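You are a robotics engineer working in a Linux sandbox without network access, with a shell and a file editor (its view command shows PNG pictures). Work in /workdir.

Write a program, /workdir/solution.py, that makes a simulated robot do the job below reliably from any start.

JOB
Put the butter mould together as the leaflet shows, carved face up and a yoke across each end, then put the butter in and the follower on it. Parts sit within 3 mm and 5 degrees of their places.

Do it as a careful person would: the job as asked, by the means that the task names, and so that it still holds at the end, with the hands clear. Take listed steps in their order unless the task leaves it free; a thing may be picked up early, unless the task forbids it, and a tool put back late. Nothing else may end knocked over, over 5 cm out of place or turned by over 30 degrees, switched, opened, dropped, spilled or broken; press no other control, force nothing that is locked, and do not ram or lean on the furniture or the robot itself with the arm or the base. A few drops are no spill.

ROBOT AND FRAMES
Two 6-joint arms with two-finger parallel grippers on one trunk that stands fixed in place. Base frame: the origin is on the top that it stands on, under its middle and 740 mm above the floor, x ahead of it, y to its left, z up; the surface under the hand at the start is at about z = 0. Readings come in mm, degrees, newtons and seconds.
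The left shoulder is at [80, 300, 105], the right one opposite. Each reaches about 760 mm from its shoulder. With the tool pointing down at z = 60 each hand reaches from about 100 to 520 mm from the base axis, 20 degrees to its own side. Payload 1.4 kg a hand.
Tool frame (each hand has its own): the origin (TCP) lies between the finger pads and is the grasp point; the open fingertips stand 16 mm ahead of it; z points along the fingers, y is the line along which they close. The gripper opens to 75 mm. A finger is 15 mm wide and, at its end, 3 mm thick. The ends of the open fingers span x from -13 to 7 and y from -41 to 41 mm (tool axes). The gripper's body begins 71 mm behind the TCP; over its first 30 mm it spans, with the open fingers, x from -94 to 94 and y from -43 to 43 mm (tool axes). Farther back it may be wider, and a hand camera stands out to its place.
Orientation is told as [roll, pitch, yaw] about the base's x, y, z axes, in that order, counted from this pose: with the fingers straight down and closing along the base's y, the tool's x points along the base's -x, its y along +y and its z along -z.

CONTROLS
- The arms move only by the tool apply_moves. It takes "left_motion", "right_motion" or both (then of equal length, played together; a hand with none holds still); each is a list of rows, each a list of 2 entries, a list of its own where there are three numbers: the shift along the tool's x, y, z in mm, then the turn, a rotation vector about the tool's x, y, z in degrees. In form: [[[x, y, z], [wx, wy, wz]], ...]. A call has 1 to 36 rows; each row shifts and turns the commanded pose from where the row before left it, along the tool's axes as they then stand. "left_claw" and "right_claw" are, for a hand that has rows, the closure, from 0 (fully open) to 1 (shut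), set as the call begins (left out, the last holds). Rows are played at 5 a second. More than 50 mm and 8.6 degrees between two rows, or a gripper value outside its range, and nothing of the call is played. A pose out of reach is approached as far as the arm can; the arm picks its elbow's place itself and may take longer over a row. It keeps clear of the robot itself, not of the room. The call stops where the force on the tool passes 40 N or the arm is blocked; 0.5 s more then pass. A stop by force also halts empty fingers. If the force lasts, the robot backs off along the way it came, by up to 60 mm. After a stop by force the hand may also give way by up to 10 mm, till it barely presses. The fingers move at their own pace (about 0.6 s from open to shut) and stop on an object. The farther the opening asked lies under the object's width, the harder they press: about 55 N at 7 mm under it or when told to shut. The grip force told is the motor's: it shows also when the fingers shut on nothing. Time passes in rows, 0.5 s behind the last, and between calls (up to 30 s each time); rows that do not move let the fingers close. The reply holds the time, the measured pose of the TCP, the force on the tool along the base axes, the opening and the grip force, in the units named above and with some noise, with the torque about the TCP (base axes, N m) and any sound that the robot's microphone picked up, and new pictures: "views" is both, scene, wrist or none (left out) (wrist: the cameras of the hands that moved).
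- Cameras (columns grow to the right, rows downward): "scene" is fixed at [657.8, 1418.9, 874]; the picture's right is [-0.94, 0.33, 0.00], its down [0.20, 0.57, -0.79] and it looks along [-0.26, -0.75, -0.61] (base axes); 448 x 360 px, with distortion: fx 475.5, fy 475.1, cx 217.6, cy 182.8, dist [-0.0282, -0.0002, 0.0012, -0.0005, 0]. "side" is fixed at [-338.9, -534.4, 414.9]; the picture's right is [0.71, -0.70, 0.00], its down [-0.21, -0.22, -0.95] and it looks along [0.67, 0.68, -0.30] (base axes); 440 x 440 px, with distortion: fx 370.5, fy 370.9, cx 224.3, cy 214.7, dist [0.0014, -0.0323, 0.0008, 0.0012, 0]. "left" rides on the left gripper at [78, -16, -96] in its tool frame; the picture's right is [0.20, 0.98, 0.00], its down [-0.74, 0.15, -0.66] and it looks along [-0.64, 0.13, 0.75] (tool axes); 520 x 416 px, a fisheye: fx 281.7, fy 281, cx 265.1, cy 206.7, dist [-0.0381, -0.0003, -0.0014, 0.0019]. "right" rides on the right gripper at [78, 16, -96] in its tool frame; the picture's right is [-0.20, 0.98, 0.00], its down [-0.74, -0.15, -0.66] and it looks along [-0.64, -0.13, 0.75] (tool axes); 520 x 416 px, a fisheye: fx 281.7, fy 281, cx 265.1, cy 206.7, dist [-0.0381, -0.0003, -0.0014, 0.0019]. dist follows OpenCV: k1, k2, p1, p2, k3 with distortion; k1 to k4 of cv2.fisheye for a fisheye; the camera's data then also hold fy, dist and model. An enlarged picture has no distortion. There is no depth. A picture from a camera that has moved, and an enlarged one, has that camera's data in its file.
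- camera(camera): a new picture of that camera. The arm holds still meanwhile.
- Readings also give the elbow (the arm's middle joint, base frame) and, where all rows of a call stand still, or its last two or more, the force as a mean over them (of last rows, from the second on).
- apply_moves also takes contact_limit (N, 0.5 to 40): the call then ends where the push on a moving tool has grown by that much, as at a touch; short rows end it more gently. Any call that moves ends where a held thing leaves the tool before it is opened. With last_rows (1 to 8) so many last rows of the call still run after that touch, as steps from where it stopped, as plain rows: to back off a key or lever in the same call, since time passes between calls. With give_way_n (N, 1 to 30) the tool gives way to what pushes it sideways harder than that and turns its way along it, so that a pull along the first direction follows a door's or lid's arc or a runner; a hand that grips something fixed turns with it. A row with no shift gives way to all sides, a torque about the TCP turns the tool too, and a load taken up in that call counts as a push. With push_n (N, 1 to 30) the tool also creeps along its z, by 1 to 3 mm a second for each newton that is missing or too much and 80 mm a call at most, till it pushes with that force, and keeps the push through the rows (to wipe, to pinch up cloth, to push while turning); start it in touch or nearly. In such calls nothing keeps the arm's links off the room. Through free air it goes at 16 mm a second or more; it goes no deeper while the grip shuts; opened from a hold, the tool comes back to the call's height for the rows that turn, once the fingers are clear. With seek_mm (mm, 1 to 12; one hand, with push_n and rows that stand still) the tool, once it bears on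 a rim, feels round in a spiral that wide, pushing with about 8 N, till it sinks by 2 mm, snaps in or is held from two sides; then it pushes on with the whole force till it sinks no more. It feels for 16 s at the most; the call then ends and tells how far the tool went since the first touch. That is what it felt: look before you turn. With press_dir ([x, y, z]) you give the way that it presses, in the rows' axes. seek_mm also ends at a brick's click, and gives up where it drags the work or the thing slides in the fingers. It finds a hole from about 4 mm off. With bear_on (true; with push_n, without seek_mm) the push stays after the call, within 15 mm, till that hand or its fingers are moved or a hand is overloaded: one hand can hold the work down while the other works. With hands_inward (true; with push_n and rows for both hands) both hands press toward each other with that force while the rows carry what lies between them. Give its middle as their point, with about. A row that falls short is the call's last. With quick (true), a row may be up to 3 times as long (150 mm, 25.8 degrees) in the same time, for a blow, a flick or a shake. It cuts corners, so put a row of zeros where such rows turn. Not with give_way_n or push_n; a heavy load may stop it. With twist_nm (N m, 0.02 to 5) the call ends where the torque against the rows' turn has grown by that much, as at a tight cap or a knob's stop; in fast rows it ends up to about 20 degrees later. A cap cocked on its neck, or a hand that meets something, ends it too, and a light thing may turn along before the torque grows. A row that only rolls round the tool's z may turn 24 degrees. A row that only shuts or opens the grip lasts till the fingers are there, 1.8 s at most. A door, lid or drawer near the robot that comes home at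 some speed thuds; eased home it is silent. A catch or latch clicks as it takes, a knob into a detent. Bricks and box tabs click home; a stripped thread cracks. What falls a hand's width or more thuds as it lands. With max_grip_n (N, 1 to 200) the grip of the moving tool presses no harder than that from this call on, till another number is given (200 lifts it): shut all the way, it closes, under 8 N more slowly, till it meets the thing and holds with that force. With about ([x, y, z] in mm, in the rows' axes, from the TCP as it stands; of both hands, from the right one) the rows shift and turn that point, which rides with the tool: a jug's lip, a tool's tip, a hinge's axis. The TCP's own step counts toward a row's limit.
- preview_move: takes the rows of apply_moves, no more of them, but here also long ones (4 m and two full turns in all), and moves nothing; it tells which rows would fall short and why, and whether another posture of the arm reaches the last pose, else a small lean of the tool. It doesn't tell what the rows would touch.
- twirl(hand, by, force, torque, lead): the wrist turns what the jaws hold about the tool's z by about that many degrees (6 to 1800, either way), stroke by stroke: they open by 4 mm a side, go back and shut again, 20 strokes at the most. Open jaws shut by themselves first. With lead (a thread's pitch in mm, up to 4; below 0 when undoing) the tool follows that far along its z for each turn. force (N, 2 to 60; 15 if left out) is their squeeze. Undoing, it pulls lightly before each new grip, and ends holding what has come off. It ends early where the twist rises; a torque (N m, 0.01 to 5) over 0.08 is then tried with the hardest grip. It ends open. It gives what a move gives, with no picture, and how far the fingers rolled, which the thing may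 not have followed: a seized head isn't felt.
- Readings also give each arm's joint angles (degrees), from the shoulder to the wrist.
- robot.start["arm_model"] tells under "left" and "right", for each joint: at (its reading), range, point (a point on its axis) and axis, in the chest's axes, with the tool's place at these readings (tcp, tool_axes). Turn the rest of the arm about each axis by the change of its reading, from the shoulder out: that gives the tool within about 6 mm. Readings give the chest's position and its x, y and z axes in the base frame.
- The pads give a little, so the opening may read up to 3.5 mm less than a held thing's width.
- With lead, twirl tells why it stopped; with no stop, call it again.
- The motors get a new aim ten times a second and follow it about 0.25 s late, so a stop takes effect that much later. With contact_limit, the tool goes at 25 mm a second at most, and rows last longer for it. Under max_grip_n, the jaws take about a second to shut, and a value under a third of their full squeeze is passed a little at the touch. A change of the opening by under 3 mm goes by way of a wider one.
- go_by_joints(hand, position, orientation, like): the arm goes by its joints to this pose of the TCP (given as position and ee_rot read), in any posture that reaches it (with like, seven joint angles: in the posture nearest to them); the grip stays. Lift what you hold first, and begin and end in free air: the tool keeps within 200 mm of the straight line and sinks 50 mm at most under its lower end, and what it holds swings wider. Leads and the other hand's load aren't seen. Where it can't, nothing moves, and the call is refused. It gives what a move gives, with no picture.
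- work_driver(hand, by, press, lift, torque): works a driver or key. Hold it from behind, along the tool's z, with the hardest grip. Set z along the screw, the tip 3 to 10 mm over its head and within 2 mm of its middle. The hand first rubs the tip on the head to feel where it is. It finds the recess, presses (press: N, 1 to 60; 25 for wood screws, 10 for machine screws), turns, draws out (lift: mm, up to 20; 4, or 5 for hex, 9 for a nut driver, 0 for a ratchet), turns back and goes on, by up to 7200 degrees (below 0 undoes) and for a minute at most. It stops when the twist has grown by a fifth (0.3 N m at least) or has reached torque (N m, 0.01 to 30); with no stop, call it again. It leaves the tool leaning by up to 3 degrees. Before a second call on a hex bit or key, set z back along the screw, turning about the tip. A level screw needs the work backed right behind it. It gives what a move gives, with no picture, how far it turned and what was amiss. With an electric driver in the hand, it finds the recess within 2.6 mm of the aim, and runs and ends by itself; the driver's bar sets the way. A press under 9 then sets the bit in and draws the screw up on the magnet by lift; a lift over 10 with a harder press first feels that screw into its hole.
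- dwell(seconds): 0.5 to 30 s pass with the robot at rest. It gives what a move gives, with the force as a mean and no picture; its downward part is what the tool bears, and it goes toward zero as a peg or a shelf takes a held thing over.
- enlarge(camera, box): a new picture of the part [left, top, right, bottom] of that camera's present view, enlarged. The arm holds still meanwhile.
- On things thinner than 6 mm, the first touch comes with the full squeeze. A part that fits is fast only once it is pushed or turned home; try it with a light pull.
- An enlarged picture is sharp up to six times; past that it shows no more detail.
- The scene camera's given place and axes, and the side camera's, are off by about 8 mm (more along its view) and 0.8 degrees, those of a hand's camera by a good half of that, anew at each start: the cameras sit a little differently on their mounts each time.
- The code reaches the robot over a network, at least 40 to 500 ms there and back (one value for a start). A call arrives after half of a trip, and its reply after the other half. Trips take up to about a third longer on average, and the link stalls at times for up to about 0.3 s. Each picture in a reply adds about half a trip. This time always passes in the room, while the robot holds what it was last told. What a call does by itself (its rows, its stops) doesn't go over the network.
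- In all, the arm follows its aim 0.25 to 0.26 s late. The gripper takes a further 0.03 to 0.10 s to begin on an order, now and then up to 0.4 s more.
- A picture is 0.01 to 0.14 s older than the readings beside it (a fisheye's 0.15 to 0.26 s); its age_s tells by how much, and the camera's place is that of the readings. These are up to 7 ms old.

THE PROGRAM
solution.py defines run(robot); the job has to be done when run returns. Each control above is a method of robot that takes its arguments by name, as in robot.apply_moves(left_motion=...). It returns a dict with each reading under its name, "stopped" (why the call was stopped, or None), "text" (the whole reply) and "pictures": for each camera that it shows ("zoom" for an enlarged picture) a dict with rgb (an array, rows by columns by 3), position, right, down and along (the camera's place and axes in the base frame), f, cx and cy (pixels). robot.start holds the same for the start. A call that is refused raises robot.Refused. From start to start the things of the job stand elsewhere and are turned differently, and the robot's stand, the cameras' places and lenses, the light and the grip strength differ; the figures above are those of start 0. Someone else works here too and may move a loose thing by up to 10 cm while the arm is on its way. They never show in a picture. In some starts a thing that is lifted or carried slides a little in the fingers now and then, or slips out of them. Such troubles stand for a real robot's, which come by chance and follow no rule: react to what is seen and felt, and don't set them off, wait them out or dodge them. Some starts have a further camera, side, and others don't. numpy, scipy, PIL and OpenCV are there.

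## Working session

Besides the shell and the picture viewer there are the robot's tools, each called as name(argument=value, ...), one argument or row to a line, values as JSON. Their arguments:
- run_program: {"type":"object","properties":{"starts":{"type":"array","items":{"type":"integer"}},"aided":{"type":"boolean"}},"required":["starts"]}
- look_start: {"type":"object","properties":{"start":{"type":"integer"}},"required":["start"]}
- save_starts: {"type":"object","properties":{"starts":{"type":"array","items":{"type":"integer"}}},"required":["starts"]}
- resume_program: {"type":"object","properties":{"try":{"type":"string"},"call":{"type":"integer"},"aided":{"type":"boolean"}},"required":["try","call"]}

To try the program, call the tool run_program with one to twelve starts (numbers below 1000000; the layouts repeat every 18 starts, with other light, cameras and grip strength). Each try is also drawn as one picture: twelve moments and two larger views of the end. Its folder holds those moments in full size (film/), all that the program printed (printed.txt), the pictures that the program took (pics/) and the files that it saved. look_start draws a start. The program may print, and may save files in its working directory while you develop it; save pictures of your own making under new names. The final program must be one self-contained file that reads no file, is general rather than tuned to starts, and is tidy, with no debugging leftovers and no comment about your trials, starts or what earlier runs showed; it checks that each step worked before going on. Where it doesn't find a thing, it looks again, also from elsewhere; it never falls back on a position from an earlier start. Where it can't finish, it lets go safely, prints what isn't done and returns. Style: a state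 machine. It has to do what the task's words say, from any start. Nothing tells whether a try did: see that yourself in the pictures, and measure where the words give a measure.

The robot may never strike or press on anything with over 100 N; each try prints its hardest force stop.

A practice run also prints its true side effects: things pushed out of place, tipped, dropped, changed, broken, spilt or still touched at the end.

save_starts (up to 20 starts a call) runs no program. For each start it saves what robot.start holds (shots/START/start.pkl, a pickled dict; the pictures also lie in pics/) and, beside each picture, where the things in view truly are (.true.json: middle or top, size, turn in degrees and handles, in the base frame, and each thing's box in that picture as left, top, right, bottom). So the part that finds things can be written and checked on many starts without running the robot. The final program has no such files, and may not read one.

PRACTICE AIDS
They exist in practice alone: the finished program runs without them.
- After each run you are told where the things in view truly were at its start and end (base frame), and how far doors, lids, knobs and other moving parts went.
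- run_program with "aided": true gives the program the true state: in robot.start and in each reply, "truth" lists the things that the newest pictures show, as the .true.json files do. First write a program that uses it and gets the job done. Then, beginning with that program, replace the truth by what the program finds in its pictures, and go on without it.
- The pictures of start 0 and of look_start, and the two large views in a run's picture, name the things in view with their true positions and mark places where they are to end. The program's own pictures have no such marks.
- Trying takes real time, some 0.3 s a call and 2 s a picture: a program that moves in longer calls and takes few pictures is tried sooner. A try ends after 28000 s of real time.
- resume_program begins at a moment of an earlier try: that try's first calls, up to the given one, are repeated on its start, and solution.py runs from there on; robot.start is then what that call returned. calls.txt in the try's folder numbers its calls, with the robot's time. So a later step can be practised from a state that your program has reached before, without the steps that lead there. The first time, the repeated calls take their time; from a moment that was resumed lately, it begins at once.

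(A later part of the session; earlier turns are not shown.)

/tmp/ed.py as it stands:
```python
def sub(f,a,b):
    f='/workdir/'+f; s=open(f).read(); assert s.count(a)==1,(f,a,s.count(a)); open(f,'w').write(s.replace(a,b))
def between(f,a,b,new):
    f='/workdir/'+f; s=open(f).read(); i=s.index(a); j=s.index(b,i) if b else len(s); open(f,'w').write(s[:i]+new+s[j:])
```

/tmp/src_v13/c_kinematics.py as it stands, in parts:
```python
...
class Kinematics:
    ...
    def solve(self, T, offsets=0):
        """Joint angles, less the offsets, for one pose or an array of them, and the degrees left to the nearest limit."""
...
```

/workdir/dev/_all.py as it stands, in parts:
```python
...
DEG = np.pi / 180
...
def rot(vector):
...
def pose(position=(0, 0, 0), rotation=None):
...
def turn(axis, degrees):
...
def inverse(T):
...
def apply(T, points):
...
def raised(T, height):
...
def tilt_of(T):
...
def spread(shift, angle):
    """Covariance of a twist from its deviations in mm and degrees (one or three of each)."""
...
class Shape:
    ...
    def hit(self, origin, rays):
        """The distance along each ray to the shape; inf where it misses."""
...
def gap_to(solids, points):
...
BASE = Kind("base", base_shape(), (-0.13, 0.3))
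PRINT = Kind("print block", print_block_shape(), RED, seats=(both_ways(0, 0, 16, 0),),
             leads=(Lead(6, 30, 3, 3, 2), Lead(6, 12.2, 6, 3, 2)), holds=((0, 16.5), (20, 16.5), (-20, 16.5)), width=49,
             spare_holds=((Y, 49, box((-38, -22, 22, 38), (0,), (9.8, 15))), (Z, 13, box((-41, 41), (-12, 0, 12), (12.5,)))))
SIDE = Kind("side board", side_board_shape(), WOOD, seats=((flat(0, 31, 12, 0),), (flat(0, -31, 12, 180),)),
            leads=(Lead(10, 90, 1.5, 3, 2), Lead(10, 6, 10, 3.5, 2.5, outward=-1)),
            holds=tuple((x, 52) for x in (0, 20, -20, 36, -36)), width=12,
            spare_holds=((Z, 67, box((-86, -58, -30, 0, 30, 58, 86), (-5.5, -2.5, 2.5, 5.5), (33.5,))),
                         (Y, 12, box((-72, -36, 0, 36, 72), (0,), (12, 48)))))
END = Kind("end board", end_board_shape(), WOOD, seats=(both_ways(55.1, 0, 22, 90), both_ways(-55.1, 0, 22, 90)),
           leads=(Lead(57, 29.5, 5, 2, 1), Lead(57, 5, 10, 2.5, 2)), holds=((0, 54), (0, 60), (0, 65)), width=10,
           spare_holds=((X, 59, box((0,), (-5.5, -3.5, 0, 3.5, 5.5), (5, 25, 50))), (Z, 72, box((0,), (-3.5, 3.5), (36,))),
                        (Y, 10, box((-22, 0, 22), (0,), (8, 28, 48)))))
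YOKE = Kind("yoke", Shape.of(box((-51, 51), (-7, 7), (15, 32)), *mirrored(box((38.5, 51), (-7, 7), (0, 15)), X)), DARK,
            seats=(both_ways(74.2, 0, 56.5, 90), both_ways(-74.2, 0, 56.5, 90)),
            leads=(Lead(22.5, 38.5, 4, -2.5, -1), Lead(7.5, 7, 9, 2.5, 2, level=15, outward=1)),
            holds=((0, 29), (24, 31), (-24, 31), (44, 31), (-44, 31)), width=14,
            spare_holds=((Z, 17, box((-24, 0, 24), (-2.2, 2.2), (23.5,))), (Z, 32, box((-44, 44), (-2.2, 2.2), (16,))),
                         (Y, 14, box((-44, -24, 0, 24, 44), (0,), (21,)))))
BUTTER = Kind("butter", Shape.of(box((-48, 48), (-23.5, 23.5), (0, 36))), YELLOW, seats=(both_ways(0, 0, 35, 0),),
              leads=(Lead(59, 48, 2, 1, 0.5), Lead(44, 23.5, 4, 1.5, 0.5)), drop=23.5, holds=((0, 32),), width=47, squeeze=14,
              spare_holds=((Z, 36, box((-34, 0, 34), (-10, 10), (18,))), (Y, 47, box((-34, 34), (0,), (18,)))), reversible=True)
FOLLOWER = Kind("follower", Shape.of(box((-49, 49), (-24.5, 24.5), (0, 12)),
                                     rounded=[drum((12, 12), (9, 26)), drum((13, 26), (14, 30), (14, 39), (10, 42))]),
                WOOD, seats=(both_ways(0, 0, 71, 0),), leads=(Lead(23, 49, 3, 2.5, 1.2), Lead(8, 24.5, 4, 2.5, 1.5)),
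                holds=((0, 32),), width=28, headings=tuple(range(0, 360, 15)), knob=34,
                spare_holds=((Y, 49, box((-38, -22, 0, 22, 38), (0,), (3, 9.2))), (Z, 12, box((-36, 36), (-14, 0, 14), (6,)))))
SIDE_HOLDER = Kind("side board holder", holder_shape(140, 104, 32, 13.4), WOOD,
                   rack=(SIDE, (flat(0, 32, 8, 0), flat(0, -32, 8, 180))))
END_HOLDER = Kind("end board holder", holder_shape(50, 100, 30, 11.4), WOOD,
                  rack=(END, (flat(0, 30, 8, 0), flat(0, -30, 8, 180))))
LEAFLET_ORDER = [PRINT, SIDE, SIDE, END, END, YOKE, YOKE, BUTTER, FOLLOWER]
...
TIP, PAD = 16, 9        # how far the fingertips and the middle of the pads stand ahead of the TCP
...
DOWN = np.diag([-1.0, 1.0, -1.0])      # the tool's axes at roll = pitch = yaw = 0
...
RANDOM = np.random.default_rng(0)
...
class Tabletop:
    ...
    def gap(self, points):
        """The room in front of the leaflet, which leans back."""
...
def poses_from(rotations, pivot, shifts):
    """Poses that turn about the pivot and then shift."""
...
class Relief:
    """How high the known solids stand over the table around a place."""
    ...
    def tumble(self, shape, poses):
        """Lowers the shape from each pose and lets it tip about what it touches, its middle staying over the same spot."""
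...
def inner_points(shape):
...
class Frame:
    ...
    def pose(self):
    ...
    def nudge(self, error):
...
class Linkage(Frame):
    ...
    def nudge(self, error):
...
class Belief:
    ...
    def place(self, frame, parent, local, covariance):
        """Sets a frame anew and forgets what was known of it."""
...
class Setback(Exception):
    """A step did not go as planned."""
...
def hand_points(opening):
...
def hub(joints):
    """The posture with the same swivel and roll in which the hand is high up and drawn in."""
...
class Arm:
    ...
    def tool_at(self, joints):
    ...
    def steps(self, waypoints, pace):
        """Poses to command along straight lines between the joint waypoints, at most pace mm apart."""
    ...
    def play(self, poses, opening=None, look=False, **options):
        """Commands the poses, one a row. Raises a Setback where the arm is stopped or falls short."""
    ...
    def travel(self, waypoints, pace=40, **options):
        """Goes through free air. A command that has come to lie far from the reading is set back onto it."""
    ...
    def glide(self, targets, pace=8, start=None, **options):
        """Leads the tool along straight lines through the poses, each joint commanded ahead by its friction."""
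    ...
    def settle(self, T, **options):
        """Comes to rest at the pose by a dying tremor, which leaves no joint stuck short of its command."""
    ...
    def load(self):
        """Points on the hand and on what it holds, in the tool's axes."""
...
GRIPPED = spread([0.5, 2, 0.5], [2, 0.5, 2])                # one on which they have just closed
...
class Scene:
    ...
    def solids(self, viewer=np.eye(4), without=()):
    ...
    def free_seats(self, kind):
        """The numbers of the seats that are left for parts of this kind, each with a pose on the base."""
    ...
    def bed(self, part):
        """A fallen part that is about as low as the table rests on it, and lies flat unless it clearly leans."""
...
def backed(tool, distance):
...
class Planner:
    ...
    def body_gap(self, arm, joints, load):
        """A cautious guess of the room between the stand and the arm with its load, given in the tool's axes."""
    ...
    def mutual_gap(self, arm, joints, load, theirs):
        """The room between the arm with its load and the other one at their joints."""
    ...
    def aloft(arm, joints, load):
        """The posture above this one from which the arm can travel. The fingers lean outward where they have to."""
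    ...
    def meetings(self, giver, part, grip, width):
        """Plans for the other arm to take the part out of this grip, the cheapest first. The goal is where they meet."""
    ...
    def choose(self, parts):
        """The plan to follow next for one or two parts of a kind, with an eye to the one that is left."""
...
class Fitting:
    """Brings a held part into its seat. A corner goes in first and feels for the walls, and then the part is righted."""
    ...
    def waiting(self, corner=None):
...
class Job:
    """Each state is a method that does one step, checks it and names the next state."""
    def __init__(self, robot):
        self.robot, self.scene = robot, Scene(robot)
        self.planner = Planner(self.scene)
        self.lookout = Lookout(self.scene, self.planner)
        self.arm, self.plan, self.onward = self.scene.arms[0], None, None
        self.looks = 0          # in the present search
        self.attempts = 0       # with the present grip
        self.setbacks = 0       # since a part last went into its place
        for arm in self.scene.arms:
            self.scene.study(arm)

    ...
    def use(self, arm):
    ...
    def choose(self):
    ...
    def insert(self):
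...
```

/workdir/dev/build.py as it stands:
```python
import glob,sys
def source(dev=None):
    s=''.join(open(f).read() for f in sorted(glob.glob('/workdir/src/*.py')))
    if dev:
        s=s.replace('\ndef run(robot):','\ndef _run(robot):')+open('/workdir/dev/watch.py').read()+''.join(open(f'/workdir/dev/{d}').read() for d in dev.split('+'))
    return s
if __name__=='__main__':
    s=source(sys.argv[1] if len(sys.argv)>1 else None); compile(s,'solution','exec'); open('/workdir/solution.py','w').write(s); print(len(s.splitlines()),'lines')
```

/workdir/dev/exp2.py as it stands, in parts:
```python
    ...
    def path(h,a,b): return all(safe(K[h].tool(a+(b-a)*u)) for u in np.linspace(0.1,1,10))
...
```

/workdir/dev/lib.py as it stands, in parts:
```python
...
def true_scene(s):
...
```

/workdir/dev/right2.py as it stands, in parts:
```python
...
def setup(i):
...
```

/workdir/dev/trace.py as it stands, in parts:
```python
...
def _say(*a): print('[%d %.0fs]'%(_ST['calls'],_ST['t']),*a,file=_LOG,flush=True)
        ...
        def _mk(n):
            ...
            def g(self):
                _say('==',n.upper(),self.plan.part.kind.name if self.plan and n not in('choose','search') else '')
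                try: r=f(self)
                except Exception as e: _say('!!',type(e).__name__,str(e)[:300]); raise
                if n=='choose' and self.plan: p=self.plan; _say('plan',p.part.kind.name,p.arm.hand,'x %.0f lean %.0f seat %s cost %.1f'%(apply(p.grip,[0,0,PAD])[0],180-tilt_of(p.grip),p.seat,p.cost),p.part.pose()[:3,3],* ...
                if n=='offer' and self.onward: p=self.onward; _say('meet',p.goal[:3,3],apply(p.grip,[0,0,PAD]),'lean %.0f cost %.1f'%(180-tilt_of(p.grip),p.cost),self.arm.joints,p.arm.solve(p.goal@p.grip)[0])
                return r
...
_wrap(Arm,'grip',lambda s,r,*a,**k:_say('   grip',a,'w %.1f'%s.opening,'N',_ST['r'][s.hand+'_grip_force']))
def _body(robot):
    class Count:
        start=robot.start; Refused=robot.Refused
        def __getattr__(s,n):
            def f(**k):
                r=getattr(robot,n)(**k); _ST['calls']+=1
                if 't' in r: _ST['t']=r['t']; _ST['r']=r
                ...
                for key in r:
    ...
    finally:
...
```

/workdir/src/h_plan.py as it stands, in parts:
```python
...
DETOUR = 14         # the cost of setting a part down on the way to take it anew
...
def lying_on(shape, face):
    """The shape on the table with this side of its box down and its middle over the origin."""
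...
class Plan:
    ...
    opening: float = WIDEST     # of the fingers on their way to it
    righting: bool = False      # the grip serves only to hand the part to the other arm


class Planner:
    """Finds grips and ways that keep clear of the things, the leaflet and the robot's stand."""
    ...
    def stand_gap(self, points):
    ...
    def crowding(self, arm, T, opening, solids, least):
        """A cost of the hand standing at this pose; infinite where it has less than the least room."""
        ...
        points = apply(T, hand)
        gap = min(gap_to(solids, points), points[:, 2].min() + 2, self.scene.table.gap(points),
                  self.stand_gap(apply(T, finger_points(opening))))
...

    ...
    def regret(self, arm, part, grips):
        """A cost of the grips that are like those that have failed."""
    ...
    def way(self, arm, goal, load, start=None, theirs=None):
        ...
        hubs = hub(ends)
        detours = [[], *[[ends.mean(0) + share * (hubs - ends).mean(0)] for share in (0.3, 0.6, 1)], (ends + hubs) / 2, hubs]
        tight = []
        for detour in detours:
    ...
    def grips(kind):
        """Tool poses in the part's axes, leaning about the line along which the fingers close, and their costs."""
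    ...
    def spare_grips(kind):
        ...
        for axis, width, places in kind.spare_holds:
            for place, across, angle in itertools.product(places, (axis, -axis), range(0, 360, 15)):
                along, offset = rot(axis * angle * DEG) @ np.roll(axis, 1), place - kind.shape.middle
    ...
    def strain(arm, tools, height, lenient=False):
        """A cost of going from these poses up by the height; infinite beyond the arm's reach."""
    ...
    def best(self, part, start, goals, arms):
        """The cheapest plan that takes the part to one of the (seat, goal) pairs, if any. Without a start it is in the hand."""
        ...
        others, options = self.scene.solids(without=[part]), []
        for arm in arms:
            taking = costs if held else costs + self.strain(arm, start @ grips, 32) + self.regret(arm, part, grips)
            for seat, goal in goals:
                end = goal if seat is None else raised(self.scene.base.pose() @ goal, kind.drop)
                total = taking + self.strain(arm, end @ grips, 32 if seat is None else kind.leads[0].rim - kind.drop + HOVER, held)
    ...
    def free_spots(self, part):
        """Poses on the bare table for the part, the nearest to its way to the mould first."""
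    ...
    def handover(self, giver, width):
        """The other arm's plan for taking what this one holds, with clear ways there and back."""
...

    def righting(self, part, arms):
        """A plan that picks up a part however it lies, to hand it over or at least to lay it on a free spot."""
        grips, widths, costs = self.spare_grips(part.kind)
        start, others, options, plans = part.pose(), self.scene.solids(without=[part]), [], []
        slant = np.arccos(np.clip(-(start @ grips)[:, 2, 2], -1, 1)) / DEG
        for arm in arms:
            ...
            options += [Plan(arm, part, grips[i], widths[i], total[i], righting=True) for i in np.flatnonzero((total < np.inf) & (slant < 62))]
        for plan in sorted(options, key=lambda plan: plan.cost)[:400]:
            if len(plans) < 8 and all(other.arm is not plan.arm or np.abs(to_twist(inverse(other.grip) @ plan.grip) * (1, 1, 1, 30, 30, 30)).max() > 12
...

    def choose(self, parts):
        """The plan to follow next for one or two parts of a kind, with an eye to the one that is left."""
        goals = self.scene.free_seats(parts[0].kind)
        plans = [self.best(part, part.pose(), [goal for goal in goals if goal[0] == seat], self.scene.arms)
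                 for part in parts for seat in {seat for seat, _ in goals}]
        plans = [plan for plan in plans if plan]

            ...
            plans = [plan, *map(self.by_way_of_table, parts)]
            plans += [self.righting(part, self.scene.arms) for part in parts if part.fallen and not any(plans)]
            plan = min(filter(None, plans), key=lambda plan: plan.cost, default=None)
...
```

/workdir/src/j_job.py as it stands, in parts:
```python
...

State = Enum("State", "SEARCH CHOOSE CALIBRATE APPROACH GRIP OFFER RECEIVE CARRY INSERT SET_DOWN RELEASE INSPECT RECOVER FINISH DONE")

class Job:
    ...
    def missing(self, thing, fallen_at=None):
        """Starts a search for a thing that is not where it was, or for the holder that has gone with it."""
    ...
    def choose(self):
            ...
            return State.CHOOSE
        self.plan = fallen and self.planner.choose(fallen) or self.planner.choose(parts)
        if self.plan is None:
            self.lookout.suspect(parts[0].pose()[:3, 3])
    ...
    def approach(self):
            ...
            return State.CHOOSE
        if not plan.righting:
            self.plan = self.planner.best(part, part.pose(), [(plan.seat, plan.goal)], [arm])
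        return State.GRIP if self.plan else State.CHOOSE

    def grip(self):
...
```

```bash
cd /workdir/dev; cat > /tmp/t2.py <<'E'
import sys; sys.path.insert(0,'/workdir/dev'); I=list(map(int,sys.argv[1:])); sys.argv=sys.argv[:1]
from right2 import *
for i in I:
    sc,P,part=setup(i); T=part.pose(); p=P.choose([part]); a=p.arm
    a.linkage.readings=P.aloft(a,a.solve(T@p.grip)[0],hand_points(75)); a.linkage.nudge(0); a.opening=p.width; a.held=part; sc.belief.place(part,a.tool,inverse(p.grip),GRIPPED)
    for plan in itertools.islice(P.meetings(a,part,p.grip,p.width),3):
        ours,withdrawn=(a.solve(backed(plan.goal@p.grip,b))[0] for b in (0,35)); theirs=plan.arm.solve(plan.goal@plan.grip)[0]
        print(i,'giver',withdrawn.round(),'z',(plan.goal@p.grip)[:3,2],(plan.goal@p.grip)[:3,3].round(),'rest',a.rest,'taker',theirs.round())
        for name,goal in (('rest',a.rest),('hub',hub(withdrawn))):
            print('   ',name,[(round(P.mutual_gap(a,q,hand_points(75),theirs)),round(apply(a.tool_at(q),hand_points(75))[:,2].min()),round(P.body_gap(a,q,hand_points(75)))) for q in np.linspace(withdrawn,goal,9)])
E
timeout 500 python3 /tmp/t2.py 5 20 21; grep -n "limits" ../src/c_kinematics.py; python3 -c "
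import pickle;s=pickle.load(open('/workdir/shots/0/start.pkl','rb'));print([j['range'] for j in s['arm_model']['left']['joints']])"
```

```text
5 giver [  62.  -21.  108.   57.   72. -102.] z [-0.01 -0.64 -0.77] [199. -10. 204.] rest [-55.  -8.  78.  72.  90.   0.] taker [ 32.  -3. 102.  50.  45.  29.]
    rest [(10, 193, 50), (10, 200, 112), (10, 207, 167), (10, 216, 202), (10, 226, 183), (10, 236, 169), (10, 248, 164), (10, 260, 170), (10, 273, 183)]
    hub [(10, 193, 50), (10, 205, 54), (8, 217, 59), (2, 229, 64), (-3, 241, 68), (1, 252, 72), (7, 263, 75), (10, 274, 78), (10, 285, 82)]
5 giver [  63.  -44.  111.   73.   81. -104.] z [ 0.14 -0.64 -0.75] [170. 103. 240.] rest [-55.  -8.  78.  72.  90.   0.] taker [52. 12. 74. 55. 57. 38.]
    rest [(10, 227, 72), (-2, 233, 119), (10, 238, 147), (10, 243, 158), (10, 249, 156), (10, 255, 148), (10, 261, 149), (10, 267, 162), (10, 273, 183)]
    hub [(10, 227, 72), (10, 240, 64), (8, 250, 57), (1, 260, 53), (-6, 268, 53), (-5, 275, 57), (-7, 280, 61), (-8, 284, 68), (-21, 287, 76)]
5 giver [  68.  -22.  132.   15.   93. -108.] z [ 0.35 -0.74 -0.57] [260. -54. 177.] rest [-55.  -8.  78.  72.  90.   0.] taker [30. -3. 95. 54. 60.  7.]
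    rest [(10, 155, 56), (10, 164, 128), (10, 174, 175), (10, 185, 215), (10, 199, 196), (10, 215, 179), (10, 233, 171), (10, 253, 173), (10, 273, 183)]
    hub [(10, 155, 56), (10, 173, 59), (8, 190, 59), (4, 208, 59), (1, 225, 59), (1, 242, 59), (10, 258, 57), (10, 274, 55), (10, 288, 52)]
20 giver [ 99. -45. 133.  61. 124. -69.] z [ 0.48 -0.51 -0.71] [177. 102. 167.] rest [-55.  -8.  78.  72.  90.   0.] taker [51. 22. 74. 57. 50. 24.]
    rest [(10, 152, 33), (-4, 165, 83), (3, 179, 105), (10, 191, 115), (10, 205, 114), (10, 221, 120), (10, 237, 135), (10, 255, 157), (10, 273, 183)]
    hub [(10, 152, 33), (10, 170, 16), (10, 187, -1), (10, 204, -19), (10, 219, -36), (10, 234, -44), (10, 247, -43), (10, 259, -40), (10, 270, -45)]
20 giver [ 68. -32. 109.  64.  96. -93.] z [ 0.34 -0.54 -0.77] [224.  67. 234.] rest [-55.  -8.  78.  72.  90.   0.] taker [42. 14. 75. 55. 48. 32.]
    rest [(10, 223, 60), (0, 227, 122), (10, 230, 158), (10, 235, 182), (10, 240, 167), (10, 247, 157), (10, 254, 157), (10, 263, 166), (10, 273, 183)]
    hub [(10, 223, 60), (10, 233, 57), (10, 242, 55), (10, 250, 55), (3, 258, 55), (-6, 265, 54), (-6, 271, 54), (-8, 277, 54), (-4, 281, 54)]
20 giver [  73.  -65.  144.   48.  119. -101.] z [ 0.67 -0.53 -0.52] [248. 150. 193.] rest [-55.  -8.  78.  72.  90.   0.] taker [55. 27. 58. 52. 68. 23.]
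    rest [(10, 160, 41), (-3, 185, 73), (10, 199, 100), (10, 211, 119), (10, 223, 135), (10, 235, 129), (10, 248, 135), (10, 261, 154), (10, 273, 183)]
    hub [(10, 160, 41), (10, 190, 65), (3, 216, 77), (-3, 235, 63), (2, 251, 50), (-1, 264, 38), (-18, 275, 30), (-11, 282, 28), (-38, 285, 30)]
21 giver [ 73. -29. 135.  20.  88. -84.] z [ 0.2  -0.78 -0.59] [201. -39. 161.] rest [-55.  -8.  78.  72.  90.   0.] taker [ 35.  -3. 106.  55.  60.  29.]
    rest [(10, 139, 24), (10, 152, 84), (10, 167, 150), (10, 183, 169), (10, 200, 160), (10, 218, 157), (10, 236, 161), (10, 255, 170), (10, 273, 183)]
    hub [(10, 139, 24), (10, 158, 23), (10, 177, 23), (9, 196, 23), (7, 213, 23), (6, 231, 23), (10, 247, 24), (10, 263, 25), (10, 277, 26)]
21 giver [ 79. -46. 144.  24. 107. -93.] z [ 0.43 -0.75 -0.5 ] [213.  26. 183.] rest [-55.  -8.  78.  72.  90.   0.] taker [49. -1. 96. 47. 74. 31.]
    rest [(10, 158, 29), (4, 171, 99), (10, 183, 141), (10, 196, 151), (10, 209, 145), (10, 224, 144), (10, 240, 150), (10, 257, 163), (10, 273, 183)]
    hub [(10, 158, 29), (10, 178, 22), (7, 198, 16), (7, 216, 10), (8, 232, 6), (9, 247, 4), (10, 260, 2), (10, 272, 0), (10, 281, -1)]
21 giver [  62.  -26.  136.   16.   93. -109.] z [ 0.43 -0.68 -0.59] [287. -14. 162.] rest [-55.  -8.  78.  72.  90.   0.] taker [31. 12. 87. 55. 56. 14.]
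    rest [(10, 142, 78), (10, 153, 144), (10, 165, 186), (10, 178, 202), (10, 193, 189), (10, 211, 173), (10, 230, 167), (10, 251, 171), (10, 273, 183)]
    hub [(10, 142, 78), (10, 162, 81), (10, 182, 84), (10, 201, 83), (8, 220, 83), (8, 239, 83), (10, 257, 84), (10, 273, 83), (10, 289, 81)]
19:        at, self.limits, axis = (np.array(model[key], float)[JOINTS] for key in ("at", "range", "axis"))
71:        room = np.minimum(q - self.limits[:, 0], self.limits[:, 1] - q).min(-1)Traceback (most recent call last):
  File "<string>", line 2, in <module>
    import pickle;s=pickle.load(open('/workdir/shots/0/start.pkl','rb'));print([j['range'] for j in s['arm_model']['left']['joints']])
                                                                                                    ~~~~~~~~~~~~~~~~~~~~~~^^^^^^^^^^
KeyError: 'joints'
```

```bash
cd /workdir; cat > /tmp/e6.py <<'E'
import sys; sys.path.insert(0,'/tmp')
from ed import *
f='src/h_plan.py'
sub(f,"points[:, 2].min() + 2,","points[:, 2].min() + 3.5,")
sub(f,"(ends + hubs) / 2, hubs]\n","(ends + hubs) / 2, hubs,\n                   *[[arm.solve(backed(arm.tool_at(ends[0]), back))[0]] for back in (40, 80)]]\n")
sub(f,'''        for arm in arms:
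            total = 2 * DETOUR + costs + (slant / 25) ** 2 + self.strain(arm, start @ grips, 32) + self.regret(arm, part, grips)
            options += [Plan(arm, part, grips[i], widths[i], total[i], righting=True) for i in np.flatnonzero((total < np.inf) & (slant < 62))]
''','''        fit = (slant < 62) & ((start @ grips)[:, 2] @ (0, 0, TIP, 1) > 0)
        for arm in arms:
            total = 2 * DETOUR + costs + (slant / 25) ** 2 + self.strain(arm, start @ grips, 32) + self.regret(arm, part, grips)
            options += [Plan(arm, part, grips[i], widths[i], total[i], righting=True) for i in np.flatnonzero((total < np.inf) & fit)]
''')
sub(f,"(axis, -axis), range(0, 360, 15))","(axis, -axis), range(0, 360, 10))")
sub(f,"key=lambda plan: plan.cost)[:400]:","key=lambda plan: plan.cost)[:600]:")
E
python3 /tmp/e6.py; cd dev; timeout 570 python3 right2.py 5 13 14 15 20 21 30 | sort -n; cd ..; ls runs/011_start106/film | head -20; python3 - <<'E'
import cv2,glob,numpy as np
ims=[]
for r in ('011_start106','011_start109','011_start110','011_start111'):
    f=sorted(glob.glob(f'/workdir/runs/{r}/film/*'))
    im=cv2.imread(f'/workdir/runs/{r}/film.png'); ims.append(im[600:1000,60:580])
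cv2.imwrite('/tmp/show.png',np.vstack([np.hstack(ims[:2]),np.hstack(ims[2:])]))
E
```

```text
5 side board tilt 105 low 0.0 2.2+0.6s left seat None cost 39.2 [58. -2. 34.] w67/75 -> [ 0.  0. 52.] lean 7 cost 9.3 at [248.  25. 179.]
13 side board tilt 90 low 0.0 0.7+0.0s None 
14 end board tilt 90 low 0.0 1.4+0.3s right seat None cost 38.3 [ 0.  6. 50.] w59/75 -> [ 0.  0. 65.] lean 21 cost 6.4 at [257.   9. 181.]
15 end board tilt 90 low 0.0 0.7+0.1s left seat None cost 62.1 [ 0. -4. 36.] w72/75 -> NONE
20 side board tilt 38 low 35.1 4.0+0.6s left seat None cost 36.7 [-30.  -6.  34.] w67/75 -> [20.  0. 52.] lean 7 cost 4.4 at [221.  78. 152.]
21 yoke tilt 90 low 0.0 1.1+1.3s left seat None cost 41.5 [ 0.  2. 24.] w17/29 -> [44.  0. 31.] lean 14 cost 10.5 at [307. -79. 154.]
30 side board tilt 68 low 0.0 3.9+0.4s left seat None cost 42.8 [58.  6. 34.] w67/75 -> [-20.   0.  52.] lean 21 cost 4.9 at [406.   7. 123.]
00_0s.png
01_35s.png
02_63s.png
03_85s.png
04_110s.png
05_146s.png
06_185s.png
07_235s.png
08_296s.png
09_354s.png
10_446s.png
11_540s.png
```

View /tmp/show.png

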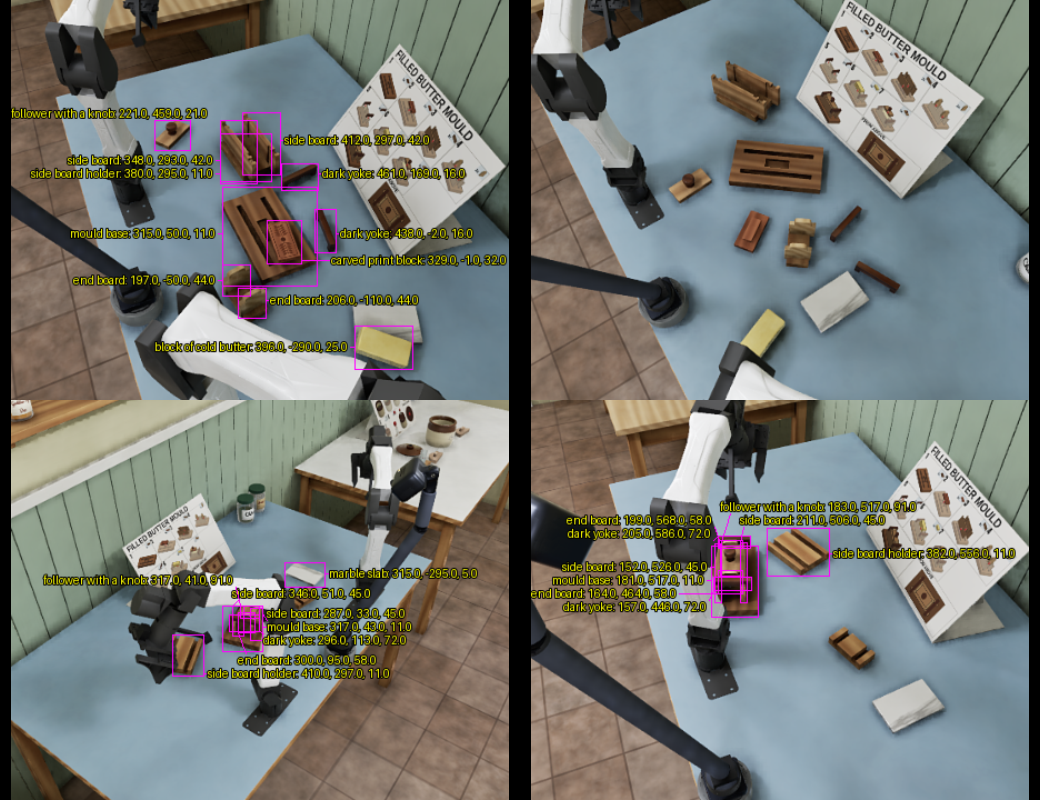

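```bash
cd /workdir; cat > /tmp/e7.py <<'E'
import sys; sys.path.insert(0,'/tmp')
from ed import *
f='src/h_plan.py'
sub(f,"    righting: bool = False      # the grip serves only to hand the part to the other arm\n","    righting: bool = False      # the grip serves only to hand the part to the other arm\n    dragging: bool = False      # the shut fingers press on the part and draw it to the goal\n")
sub(f,"    def choose(self, parts):",'''    def drag(self, part):
        """A plan that draws a part which the fingers cannot get round to a spot with more room, nearer to an arm."""
        shape, start, others, ends = part.shape, part.pose(), self.scene.solids(without=[part]), []
        points, middle = apply(start, shape.hull_points), apply(start, inner_points(shape).mean(0))
        relief, least = Relief(others, middle), min(gap_to(others, points + 3 * Z), 2) - 2
        for angle, length in itertools.product(range(0, 360, 20), (30, 60, 100)):
            shift = rot(Z * angle * DEG) @ X * length
            end = relief.tumble(shape, (pose(shift) @ start)[None])[0]
            outline = apply(end, shape.hull_points)
            if (min(gap_to(others, points + 3 * Z + share * shift) for share in np.linspace(0, 1, length // 6)) > least
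                    and min(self.scene.table.gap(outline) + 10, self.stand_gap(outline) - 20) > 0):
                away = min(np.linalg.norm((middle + shift - arm.kinematics.foot)[:2]) for arm in self.scene.arms)
                ends.append((abs(away - 330) / 12 + length / 15 - min(gap_to(others, outline + 6 * Z), 25), end))
        above = apply(inverse(start), middle + 200 * Z)
        top = middle + (200 - shape.hit(above, -start[2:3, :3])[0]) * Z
        turns = rot(RANDOM.normal(0, 0.3, (600, 3)) * (1, 1, 0)) @ rot(np.outer(RANDOM.uniform(-np.pi, np.pi, 600), Z)) @ DOWN
        tools = poses_from(turns, TIP * Z, top - TIP * Z)
        for _, end in sorted(ends, key=lambda entry: entry[0])[:8]:
            goal = pose(apply(end, shape.middle) - apply(start, shape.middle)) @ start
            moved = goal @ inverse(start) @ tools
            options = [(cost, arm, i) for arm in self.scene.arms
                       for i, cost in enumerate(self.strain(arm, tools, 32) + self.strain(arm, moved, 32) + 20 * (1 + tools[:, 2, 2]))]
            for cost, arm, i in sorted(options, key=lambda option: option[0])[:40]:
                if cost + self.crowding(arm, tools[i], 0, others, 3) + self.crowding(arm, moved[i], 0, others, 3) < np.inf:
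                    return Plan(arm, part, inverse(start) @ tools[i], 0, 5 * DETOUR, goal=goal, opening=0, dragging=True)
        return None

    def choose(self, parts):''')
f='src/j_job.py'
sub(f,"APPROACH GRIP OFFER","APPROACH DRAG GRIP OFFER")
sub(f,'''        self.plan = fallen and self.planner.choose(fallen) or self.planner.choose(parts)
''','''        self.plan = (self.planner.choose(fallen) or self.planner.choose([part for part in parts if not part.fallen])
                     or next(filter(None, map(self.planner.drag, fallen)), None))
''')
sub(f,'''        if not plan.righting:
            self.plan = self.planner.best(part, part.pose(), [(plan.seat, plan.goal)], [arm])
        return State.GRIP if self.plan else State.CHOOSE
''','''        if plan.dragging:
            return State.DRAG
        if not plan.righting:
            self.plan = self.planner.best(part, part.pose(), [(plan.seat, plan.goal)], [arm])
        return State.GRIP if self.plan else State.CHOOSE

    def drag(self):
        """Presses lightly on the part and draws it along. Where it has got to is then looked at anew."""
        arm, plan = self.arm, self.plan
        first, last = plan.part.pose() @ plan.grip, plan.goal @ plan.grip
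        arm.travel([arm.solve(raised(first, 20))[0]], 25)
        arm.settle(raised(first, 12))
        arm.glide([raised(first, -4), raised(last, -4), raised(last, 25)], 5)
        self.setbacks += 2
        return self.missing(plan.part, plan.goal[:3, 3])
''')
f='src/h_plan.py'
sub(f,'''        goals = self.scene.free_seats(parts[0].kind)
        plans = [self.best(part, part.pose(), [goal for goal in goals if goal[0] == seat], self.scene.arms)
                 for part in parts for seat in {seat for seat, _ in goals}]
''','''        plans = [self.best(part, part.pose(), list(goals), self.scene.arms)
                 for part in parts for _, goals in itertools.groupby(self.scene.free_seats(part.kind), lambda goal: goal[0])]
''')
sub('dev/trace.py',"if p.righting else []))","if p.righting else ['DRAG',p.goal[:3,3]] if p.dragging else []))")
E
python3 /tmp/e7.py; cd dev; cat > /tmp/t.py <<'E'
import sys; sys.path.insert(0,'/workdir/dev'); I=list(map(int,sys.argv[1:])); sys.argv=sys.argv[:1]
from right2 import *
for i in I:
    sc,P,part=setup(i); t0=time.process_time(); p=P.drag(part); print(i,part.kind.name,'%.1fs'%(time.process_time()-t0),p and (p.arm.hand,(p.goal-part.pose())[:3,3],180-tilt_of(part.pose()@p.grip)),end=' ')
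    if p:
        sc.belief.place(part,None,Relief(sc.solids(without=[part]),p.goal[:3,3]).tumble(part.shape,p.goal[None].copy())[0],spread(1,1)); sc.bed(part); q=P.choose([part]); print('then',q and round(q.cost,1))
E
timeout 300 python3 /tmp/t.py 13 15 28 30 31 14 21 &
cat > /tmp/t2.py <<'E'
import sys; sys.path.insert(0,'/workdir/dev'); sys.argv=sys.argv[:1]
from right2 import *
R=np.random.default_rng(1)
for kind,face in ((PRINT,Z),(PRINT,Z),(PRINT,Z),(PRINT,Y),(PRINT,Y),(PRINT,X),(FOLLOWER,Z),(FOLLOWER,Z),(FOLLOWER,Y),(YOKE,Z),(YOKE,Z),(END,Y),(END,X),(SIDE,Z),(BUTTER,X)):
    sc=true_scene(int(R.integers(18))); P=Planner(sc); part=next(t for t in sc.things if t.kind is kind)
    for a in sc.arms: a.linkage.readings=a.rest; a.linkage.nudge(0)
    spot=next(P.free_spots(part)); T=spot@lying_on(kind.shape,face)
    if kind is FOLLOWER: T=Relief([],spot[:3,3]).tumble(kind.shape,(T@turn(Y,25 if face is Z else 0))[None].copy())[0]
    sc.belief.place(part,None,T,spread(1,1)); part.fallen=True; p=P.choose([part]); out=''
    if p and p.righting:
        a=p.arm; a.linkage.readings=P.aloft(a,a.solve(T@p.grip)[0],hand_points(75)); a.linkage.nudge(0); a.opening=p.width; a.held=part; sc.belief.place(part,a.tool,inverse(p.grip),GRIPPED)
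        h=P.handover(a,p.width); out='%s lean %.0f w%d/%d -> '%(apply(p.grip,[0,0,PAD]).round(),180-tilt_of(T@p.grip),p.width,p.opening)+('%s lean %.0f cost %.1f at %s'%(apply(h.grip,[0,0,PAD]).round(),180-tilt_of(h.grip),h.cost,h.goal[:3,3].round()) if h else 'NONE')
    print('  ',kind.name,'tilt %.0f'%tilt_of(T),T[:2,3].round(),p and '%s cost %.1f'%(p.arm.hand,p.cost),out,flush=True)
E
timeout 500 python3 /tmp/t2.py > /tmp/o2.txt 2>&1; wait; cat /tmp/o2.txt
```

```text
13 side board 0.5s ('left', array([30.  , 51.96,  0.  ]), np.float64(30.019579324869056)) then None
15 end board 0.5s ('left', array([ 28.19, -10.26,   0.  ]), np.float64(5.319825851638711)) then None
28 side board 0.5s ('left', array([28.19, 10.26,  0.58]), np.float64(6.114354637564389)) then 35.7
30 side board 0.5s ('left', array([ 45.96, -38.57, -11.89]), np.float64(1.0526405952351467)) then 35.2
31 side board 0.4s ('left', array([ 15.  , -25.98,   1.98]), np.float64(1.7321428139741784)) then 34.3
14 end board 0.5s ('left', array([ 56.38, -20.52,   0.  ]), np.float64(0.2773883176604386)) then 38.7
21 yoke 0.4s ('left', array([100.,   0.,   0.]), np.float64(0.5812269533621759)) then 34.6
   print block tilt 180 [234. 405.] left cost 38.9 [38.  0. 10.] lean 10 w49/75 -> [-20.   0.  16.] lean 7 cost 9.7 at [330. -50. 283.]
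   print block tilt 180 [ 154. -124.] left cost 37.8 [-22.   0.  10.] lean 10 w49/75 -> [20.  0. 16.] lean 14 cost 9.9 at [348. 153. 291.]
   print block tilt 180 [263. 352.] left cost 37.5 [38.  0. 10.] lean 10 w49/75 -> [-20.   0.  16.] lean 28 cost 8.0 at [249.  -2. 275.]
   print block tilt 90 [265. 361.] left cost 35.5 [-41.  12.  12.] lean 0 w13/39 -> [20.  0. 16.] lean 28 cost 7.5 at [419. -39. 162.]
   print block tilt 90 [179. 445.] left cost 37.6 [-41.  12.  12.] lean 0 w13/39 -> [ 0.  0. 16.] lean 0 cost 8.8 at [ 290. -101.  152.]
   print block tilt 90 [265. 251.] right cost 5.6 
   follower tilt 169 [243. 378.] left cost 36.9 [-38.   0.   9.] lean 19 w49/75 -> [ 0.  0. 32.] lean 21 cost 8.7 at [246.  24. 276.]
   follower tilt 169 [201. 513.] left cost 39.1 [0. 0. 9.] lean 9 w49/75 -> [ 0.  0. 32.] lean 42 cost 10.6 at [322.  30. 210.]
   follower tilt 112 [148. 506.] left cost 39.4 [-36.   0.   6.] lean 24 w12/38 -> [ 0.  0. 32.] lean 7 cost 10.7 at [225.  99. 176.]
   yoke tilt 180 [ 434. -367.] right cost 37.5 [-24.   0.  21.] lean 0 w14/40 -> [24.  0. 31.] lean 35 cost 10.3 at [250. -20. 306.]
   yoke tilt 180 [ 430. -214.] right cost 35.7 [-44.   0.  21.] lean 0 w14/40 -> [ 0.  0. 29.] lean 14 cost 9.0 at [ 304. -146.  234.]
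   end board tilt 90 [328.  22.] right cost 35.3 [ 0. -4.  5.] lean 0 w59/75 -> [ 0.  0. 54.] lean 14 cost 5.2 at [281.   9. 170.]
   end board tilt 90 [371. 154.] left cost 5.0 
   side board tilt 180 [381. 444.] left cost 35.7 [36.  0. 48.] lean 0 w12/38 -> [-20.   0.  52.] lean 21 cost 7.5 at [278. -14. 260.]
   butter tilt 90 [228. -51.] right cost 34.2 [  0. -10.  18.] lean 0 w36/62 -> [ 0.  0. 32.] lean 14 cost 7.0 at [272. -54. 171.]
```

```bash
cd /workdir; cat > /tmp/e8.py <<'E'
import sys; sys.path.insert(0,'/tmp')
from ed import *
f='src/h_plan.py'
sub(f,"    def righting(self, part, arms):\n        \"\"\"A plan that picks up a part however it lies,","    def righting(self, part, start):\n        \"\"\"A plan that picks up a part however it lies at the start,")
sub(f,"        start, others, options, plans = part.pose(), self.scene.solids(without=[part]), [], []\n","        others, options, plans = self.scene.solids(without=[part]), [], []\n")
sub(f,"        for arm in arms:\n            total = 2 * DETOUR","        for arm in self.scene.arms:\n            total = 2 * DETOUR")
sub(f,"self.righting(part, self.scene.arms)","self.righting(part, part.pose())")
between(f,"        for _, end in sorted(ends,","    def choose(",'''        fallback = None
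        for _, end in sorted(ends, key=lambda entry: entry[0])[:12]:
            goal = pose(apply(end, shape.middle) - apply(start, shape.middle)) @ start
            moved = goal @ inverse(start) @ tools
            options = sorted(((cost, arm, i) for arm in self.scene.arms for i, cost in enumerate(
                self.strain(arm, tools, 32) + self.strain(arm, moved, 32) + 20 * (1 + tools[:, 2, 2]))), key=lambda option: option[0])
            plan = next((Plan(arm, part, inverse(start) @ tools[i], 0, cost, goal=goal, opening=0, dragging=True) for cost, arm, i in options[:40]
                         if cost + self.crowding(arm, tools[i], 0, others, 3) + self.crowding(arm, moved[i], 0, others, 3) < np.inf), None)
            if plan and self.righting(part, end):
                return plan
            fallback = fallback or plan
        return fallback

''')
E
python3 /tmp/e8.py; cat > dev/scen.py <<'E'

# ---- lets parts go on purpose: TESTS gives the chance and the share of tipped drops for each kind
TESTS={'print block':(1,1),'side board':(1,0)}; UPTO=2; ONCE=True
del LEAFLET_ORDER[UPTO:]
_carry=Job.carry; _seen=set(); _R=None
def _dropping(self):
    global _R
    arm,part,scene=self.plan.arm,self.plan.part,self.scene
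    if _R is None: _R=np.random.default_rng(int(self.robot.start['pictures']['left']['rgb'].sum()))
    key=part.kind if ONCE else part; chance,tipped=TESTS.get(part.kind.name,(0,0))
    if key in _seen or self.plan.seat is None: return _carry(self)
    _seen.add(key)
    if _R.random()>=chance: return _carry(self)
    self.use(arm)
    if _R.random()<tipped:
        spot=next(self.planner.free_spots(part)); n=20000; load=arm.load()
        parts=poses_from(Rotation.random(n,random_state=1).as_matrix(),np.zeros(3),spot[:3,3]+_R.uniform((-30,-30,110),(30,30,200),(n,3)))
        tools=parts@inverse(part.local); q,room=arm.solve(tools); low=(tools[:,2,:3]@load[::7].T+tools[:,2,3:]).min(1)
        for i in np.argsort(np.maximum(parts[:,2,2],-.5)+np.abs(parts[:,2,0])+low/300+9*(room<5)+9*(low<112))[:30]:
            way=self.planner.body_gap(arm,q[i],load)>15 and scene.table.gap(apply(tools[i],load))>10 and self.planner.way(arm,q[i],load)
            if way: break
        arm.travel(way); _say('DROP tipped',part.kind.name,part.pose()[:3,3],'%.0f'%tilt_of(part.pose())); arm.play([arm.command]*3,opening=75)
        raise Setback('let go on purpose')
    way=self.planner.way(arm,self.planner.aloft(arm,arm.solve(Fitting(scene,self.plan).waiting())[0],arm.load()),arm.load())
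    poses=arm.steps([arm.kinematics.solve(arm.command)[0],*way],40); k=min(len(poses)-1,int(_R.integers(4,len(poses)+1)))
    arm.play(poses[:k]); _say('DROP',part.kind.name,part.pose()[:3,3]); arm.play(poses[k:k+3],opening=min(75,part.kind.width+12))
    raise Setback('let go on purpose')
Job.carry=_dropping
_ch=Job.choose
def _choose(self):
    if self.setbacks>8 or (UPTO==2 and any(t.kind is SIDE and t.seat is not None and t in _was for t in self.scene.things)): return State.FINISH
    r=_ch(self); _was.update(t for t in self.scene.things if t.fallen); return r
_was=set(); Job.choose=_choose
E
cat > /tmp/e9.py <<'E'
import sys; sys.path.insert(0,'/tmp')
from ed import *
sub('dev/trace.py',"def _body(robot):","""_run0=Job.run
def _keep(job,name):
    import pickle,io
    class P(pickle.Pickler):
        def persistent_id(s,o):
            if o is job.robot: return 'robot'
            if isinstance(o,Kind): return o.name
            if isinstance(o,Shape) and any(o is k.shape for k in _KINDS.values()): return '#'+next(n for n,k in _KINDS.items() if k.shape is o)
    f=io.BytesIO(); P(f).dump(job); open('job_%03d_%s.pkl'%(_ST['calls'],name),'wb').write(f.getvalue())
_KINDS={k.name:k for k in (BASE,PRINT,SIDE,END,YOKE,BUTTER,FOLLOWER,SIDE_HOLDER,END_HOLDER)}
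def _body(robot):""")
sub('dev/trace.py',"                try: r=f(self)\n","                if n in('offer','drag') or n=='choose' and any(t.fallen and not t.lost for t in self.scene.things):\n                    try: _keep(self,n)\n                    except Exception as e: _say('keep failed',repr(e)[:200])\n                try: r=f(self)\n")
E
python3 /tmp/e9.py; cd dev; timeout 300 python3 /tmp/t.py 13 15 & timeout 500 python3 mock2.py 3 | tail -5; wait; cd ..; python3 dev/build.py trace.py+scen.py; grep -c keep /tmp/trace.txt
```

```text
The mould is together, with the butter and the follower in it.
real 5 s cpu 5 s calls 247 pics 4
3 sim time 451 pics 47
13 side board 2.4s ('left', array([30.  , 51.96,  0.  ]), np.float64(30.019579324869056)) then None
15 end board 0.9s ('left', array([ 28.19, -10.26,   0.  ]), np.float64(5.319825851638711)) then None
2255 lines
0
```

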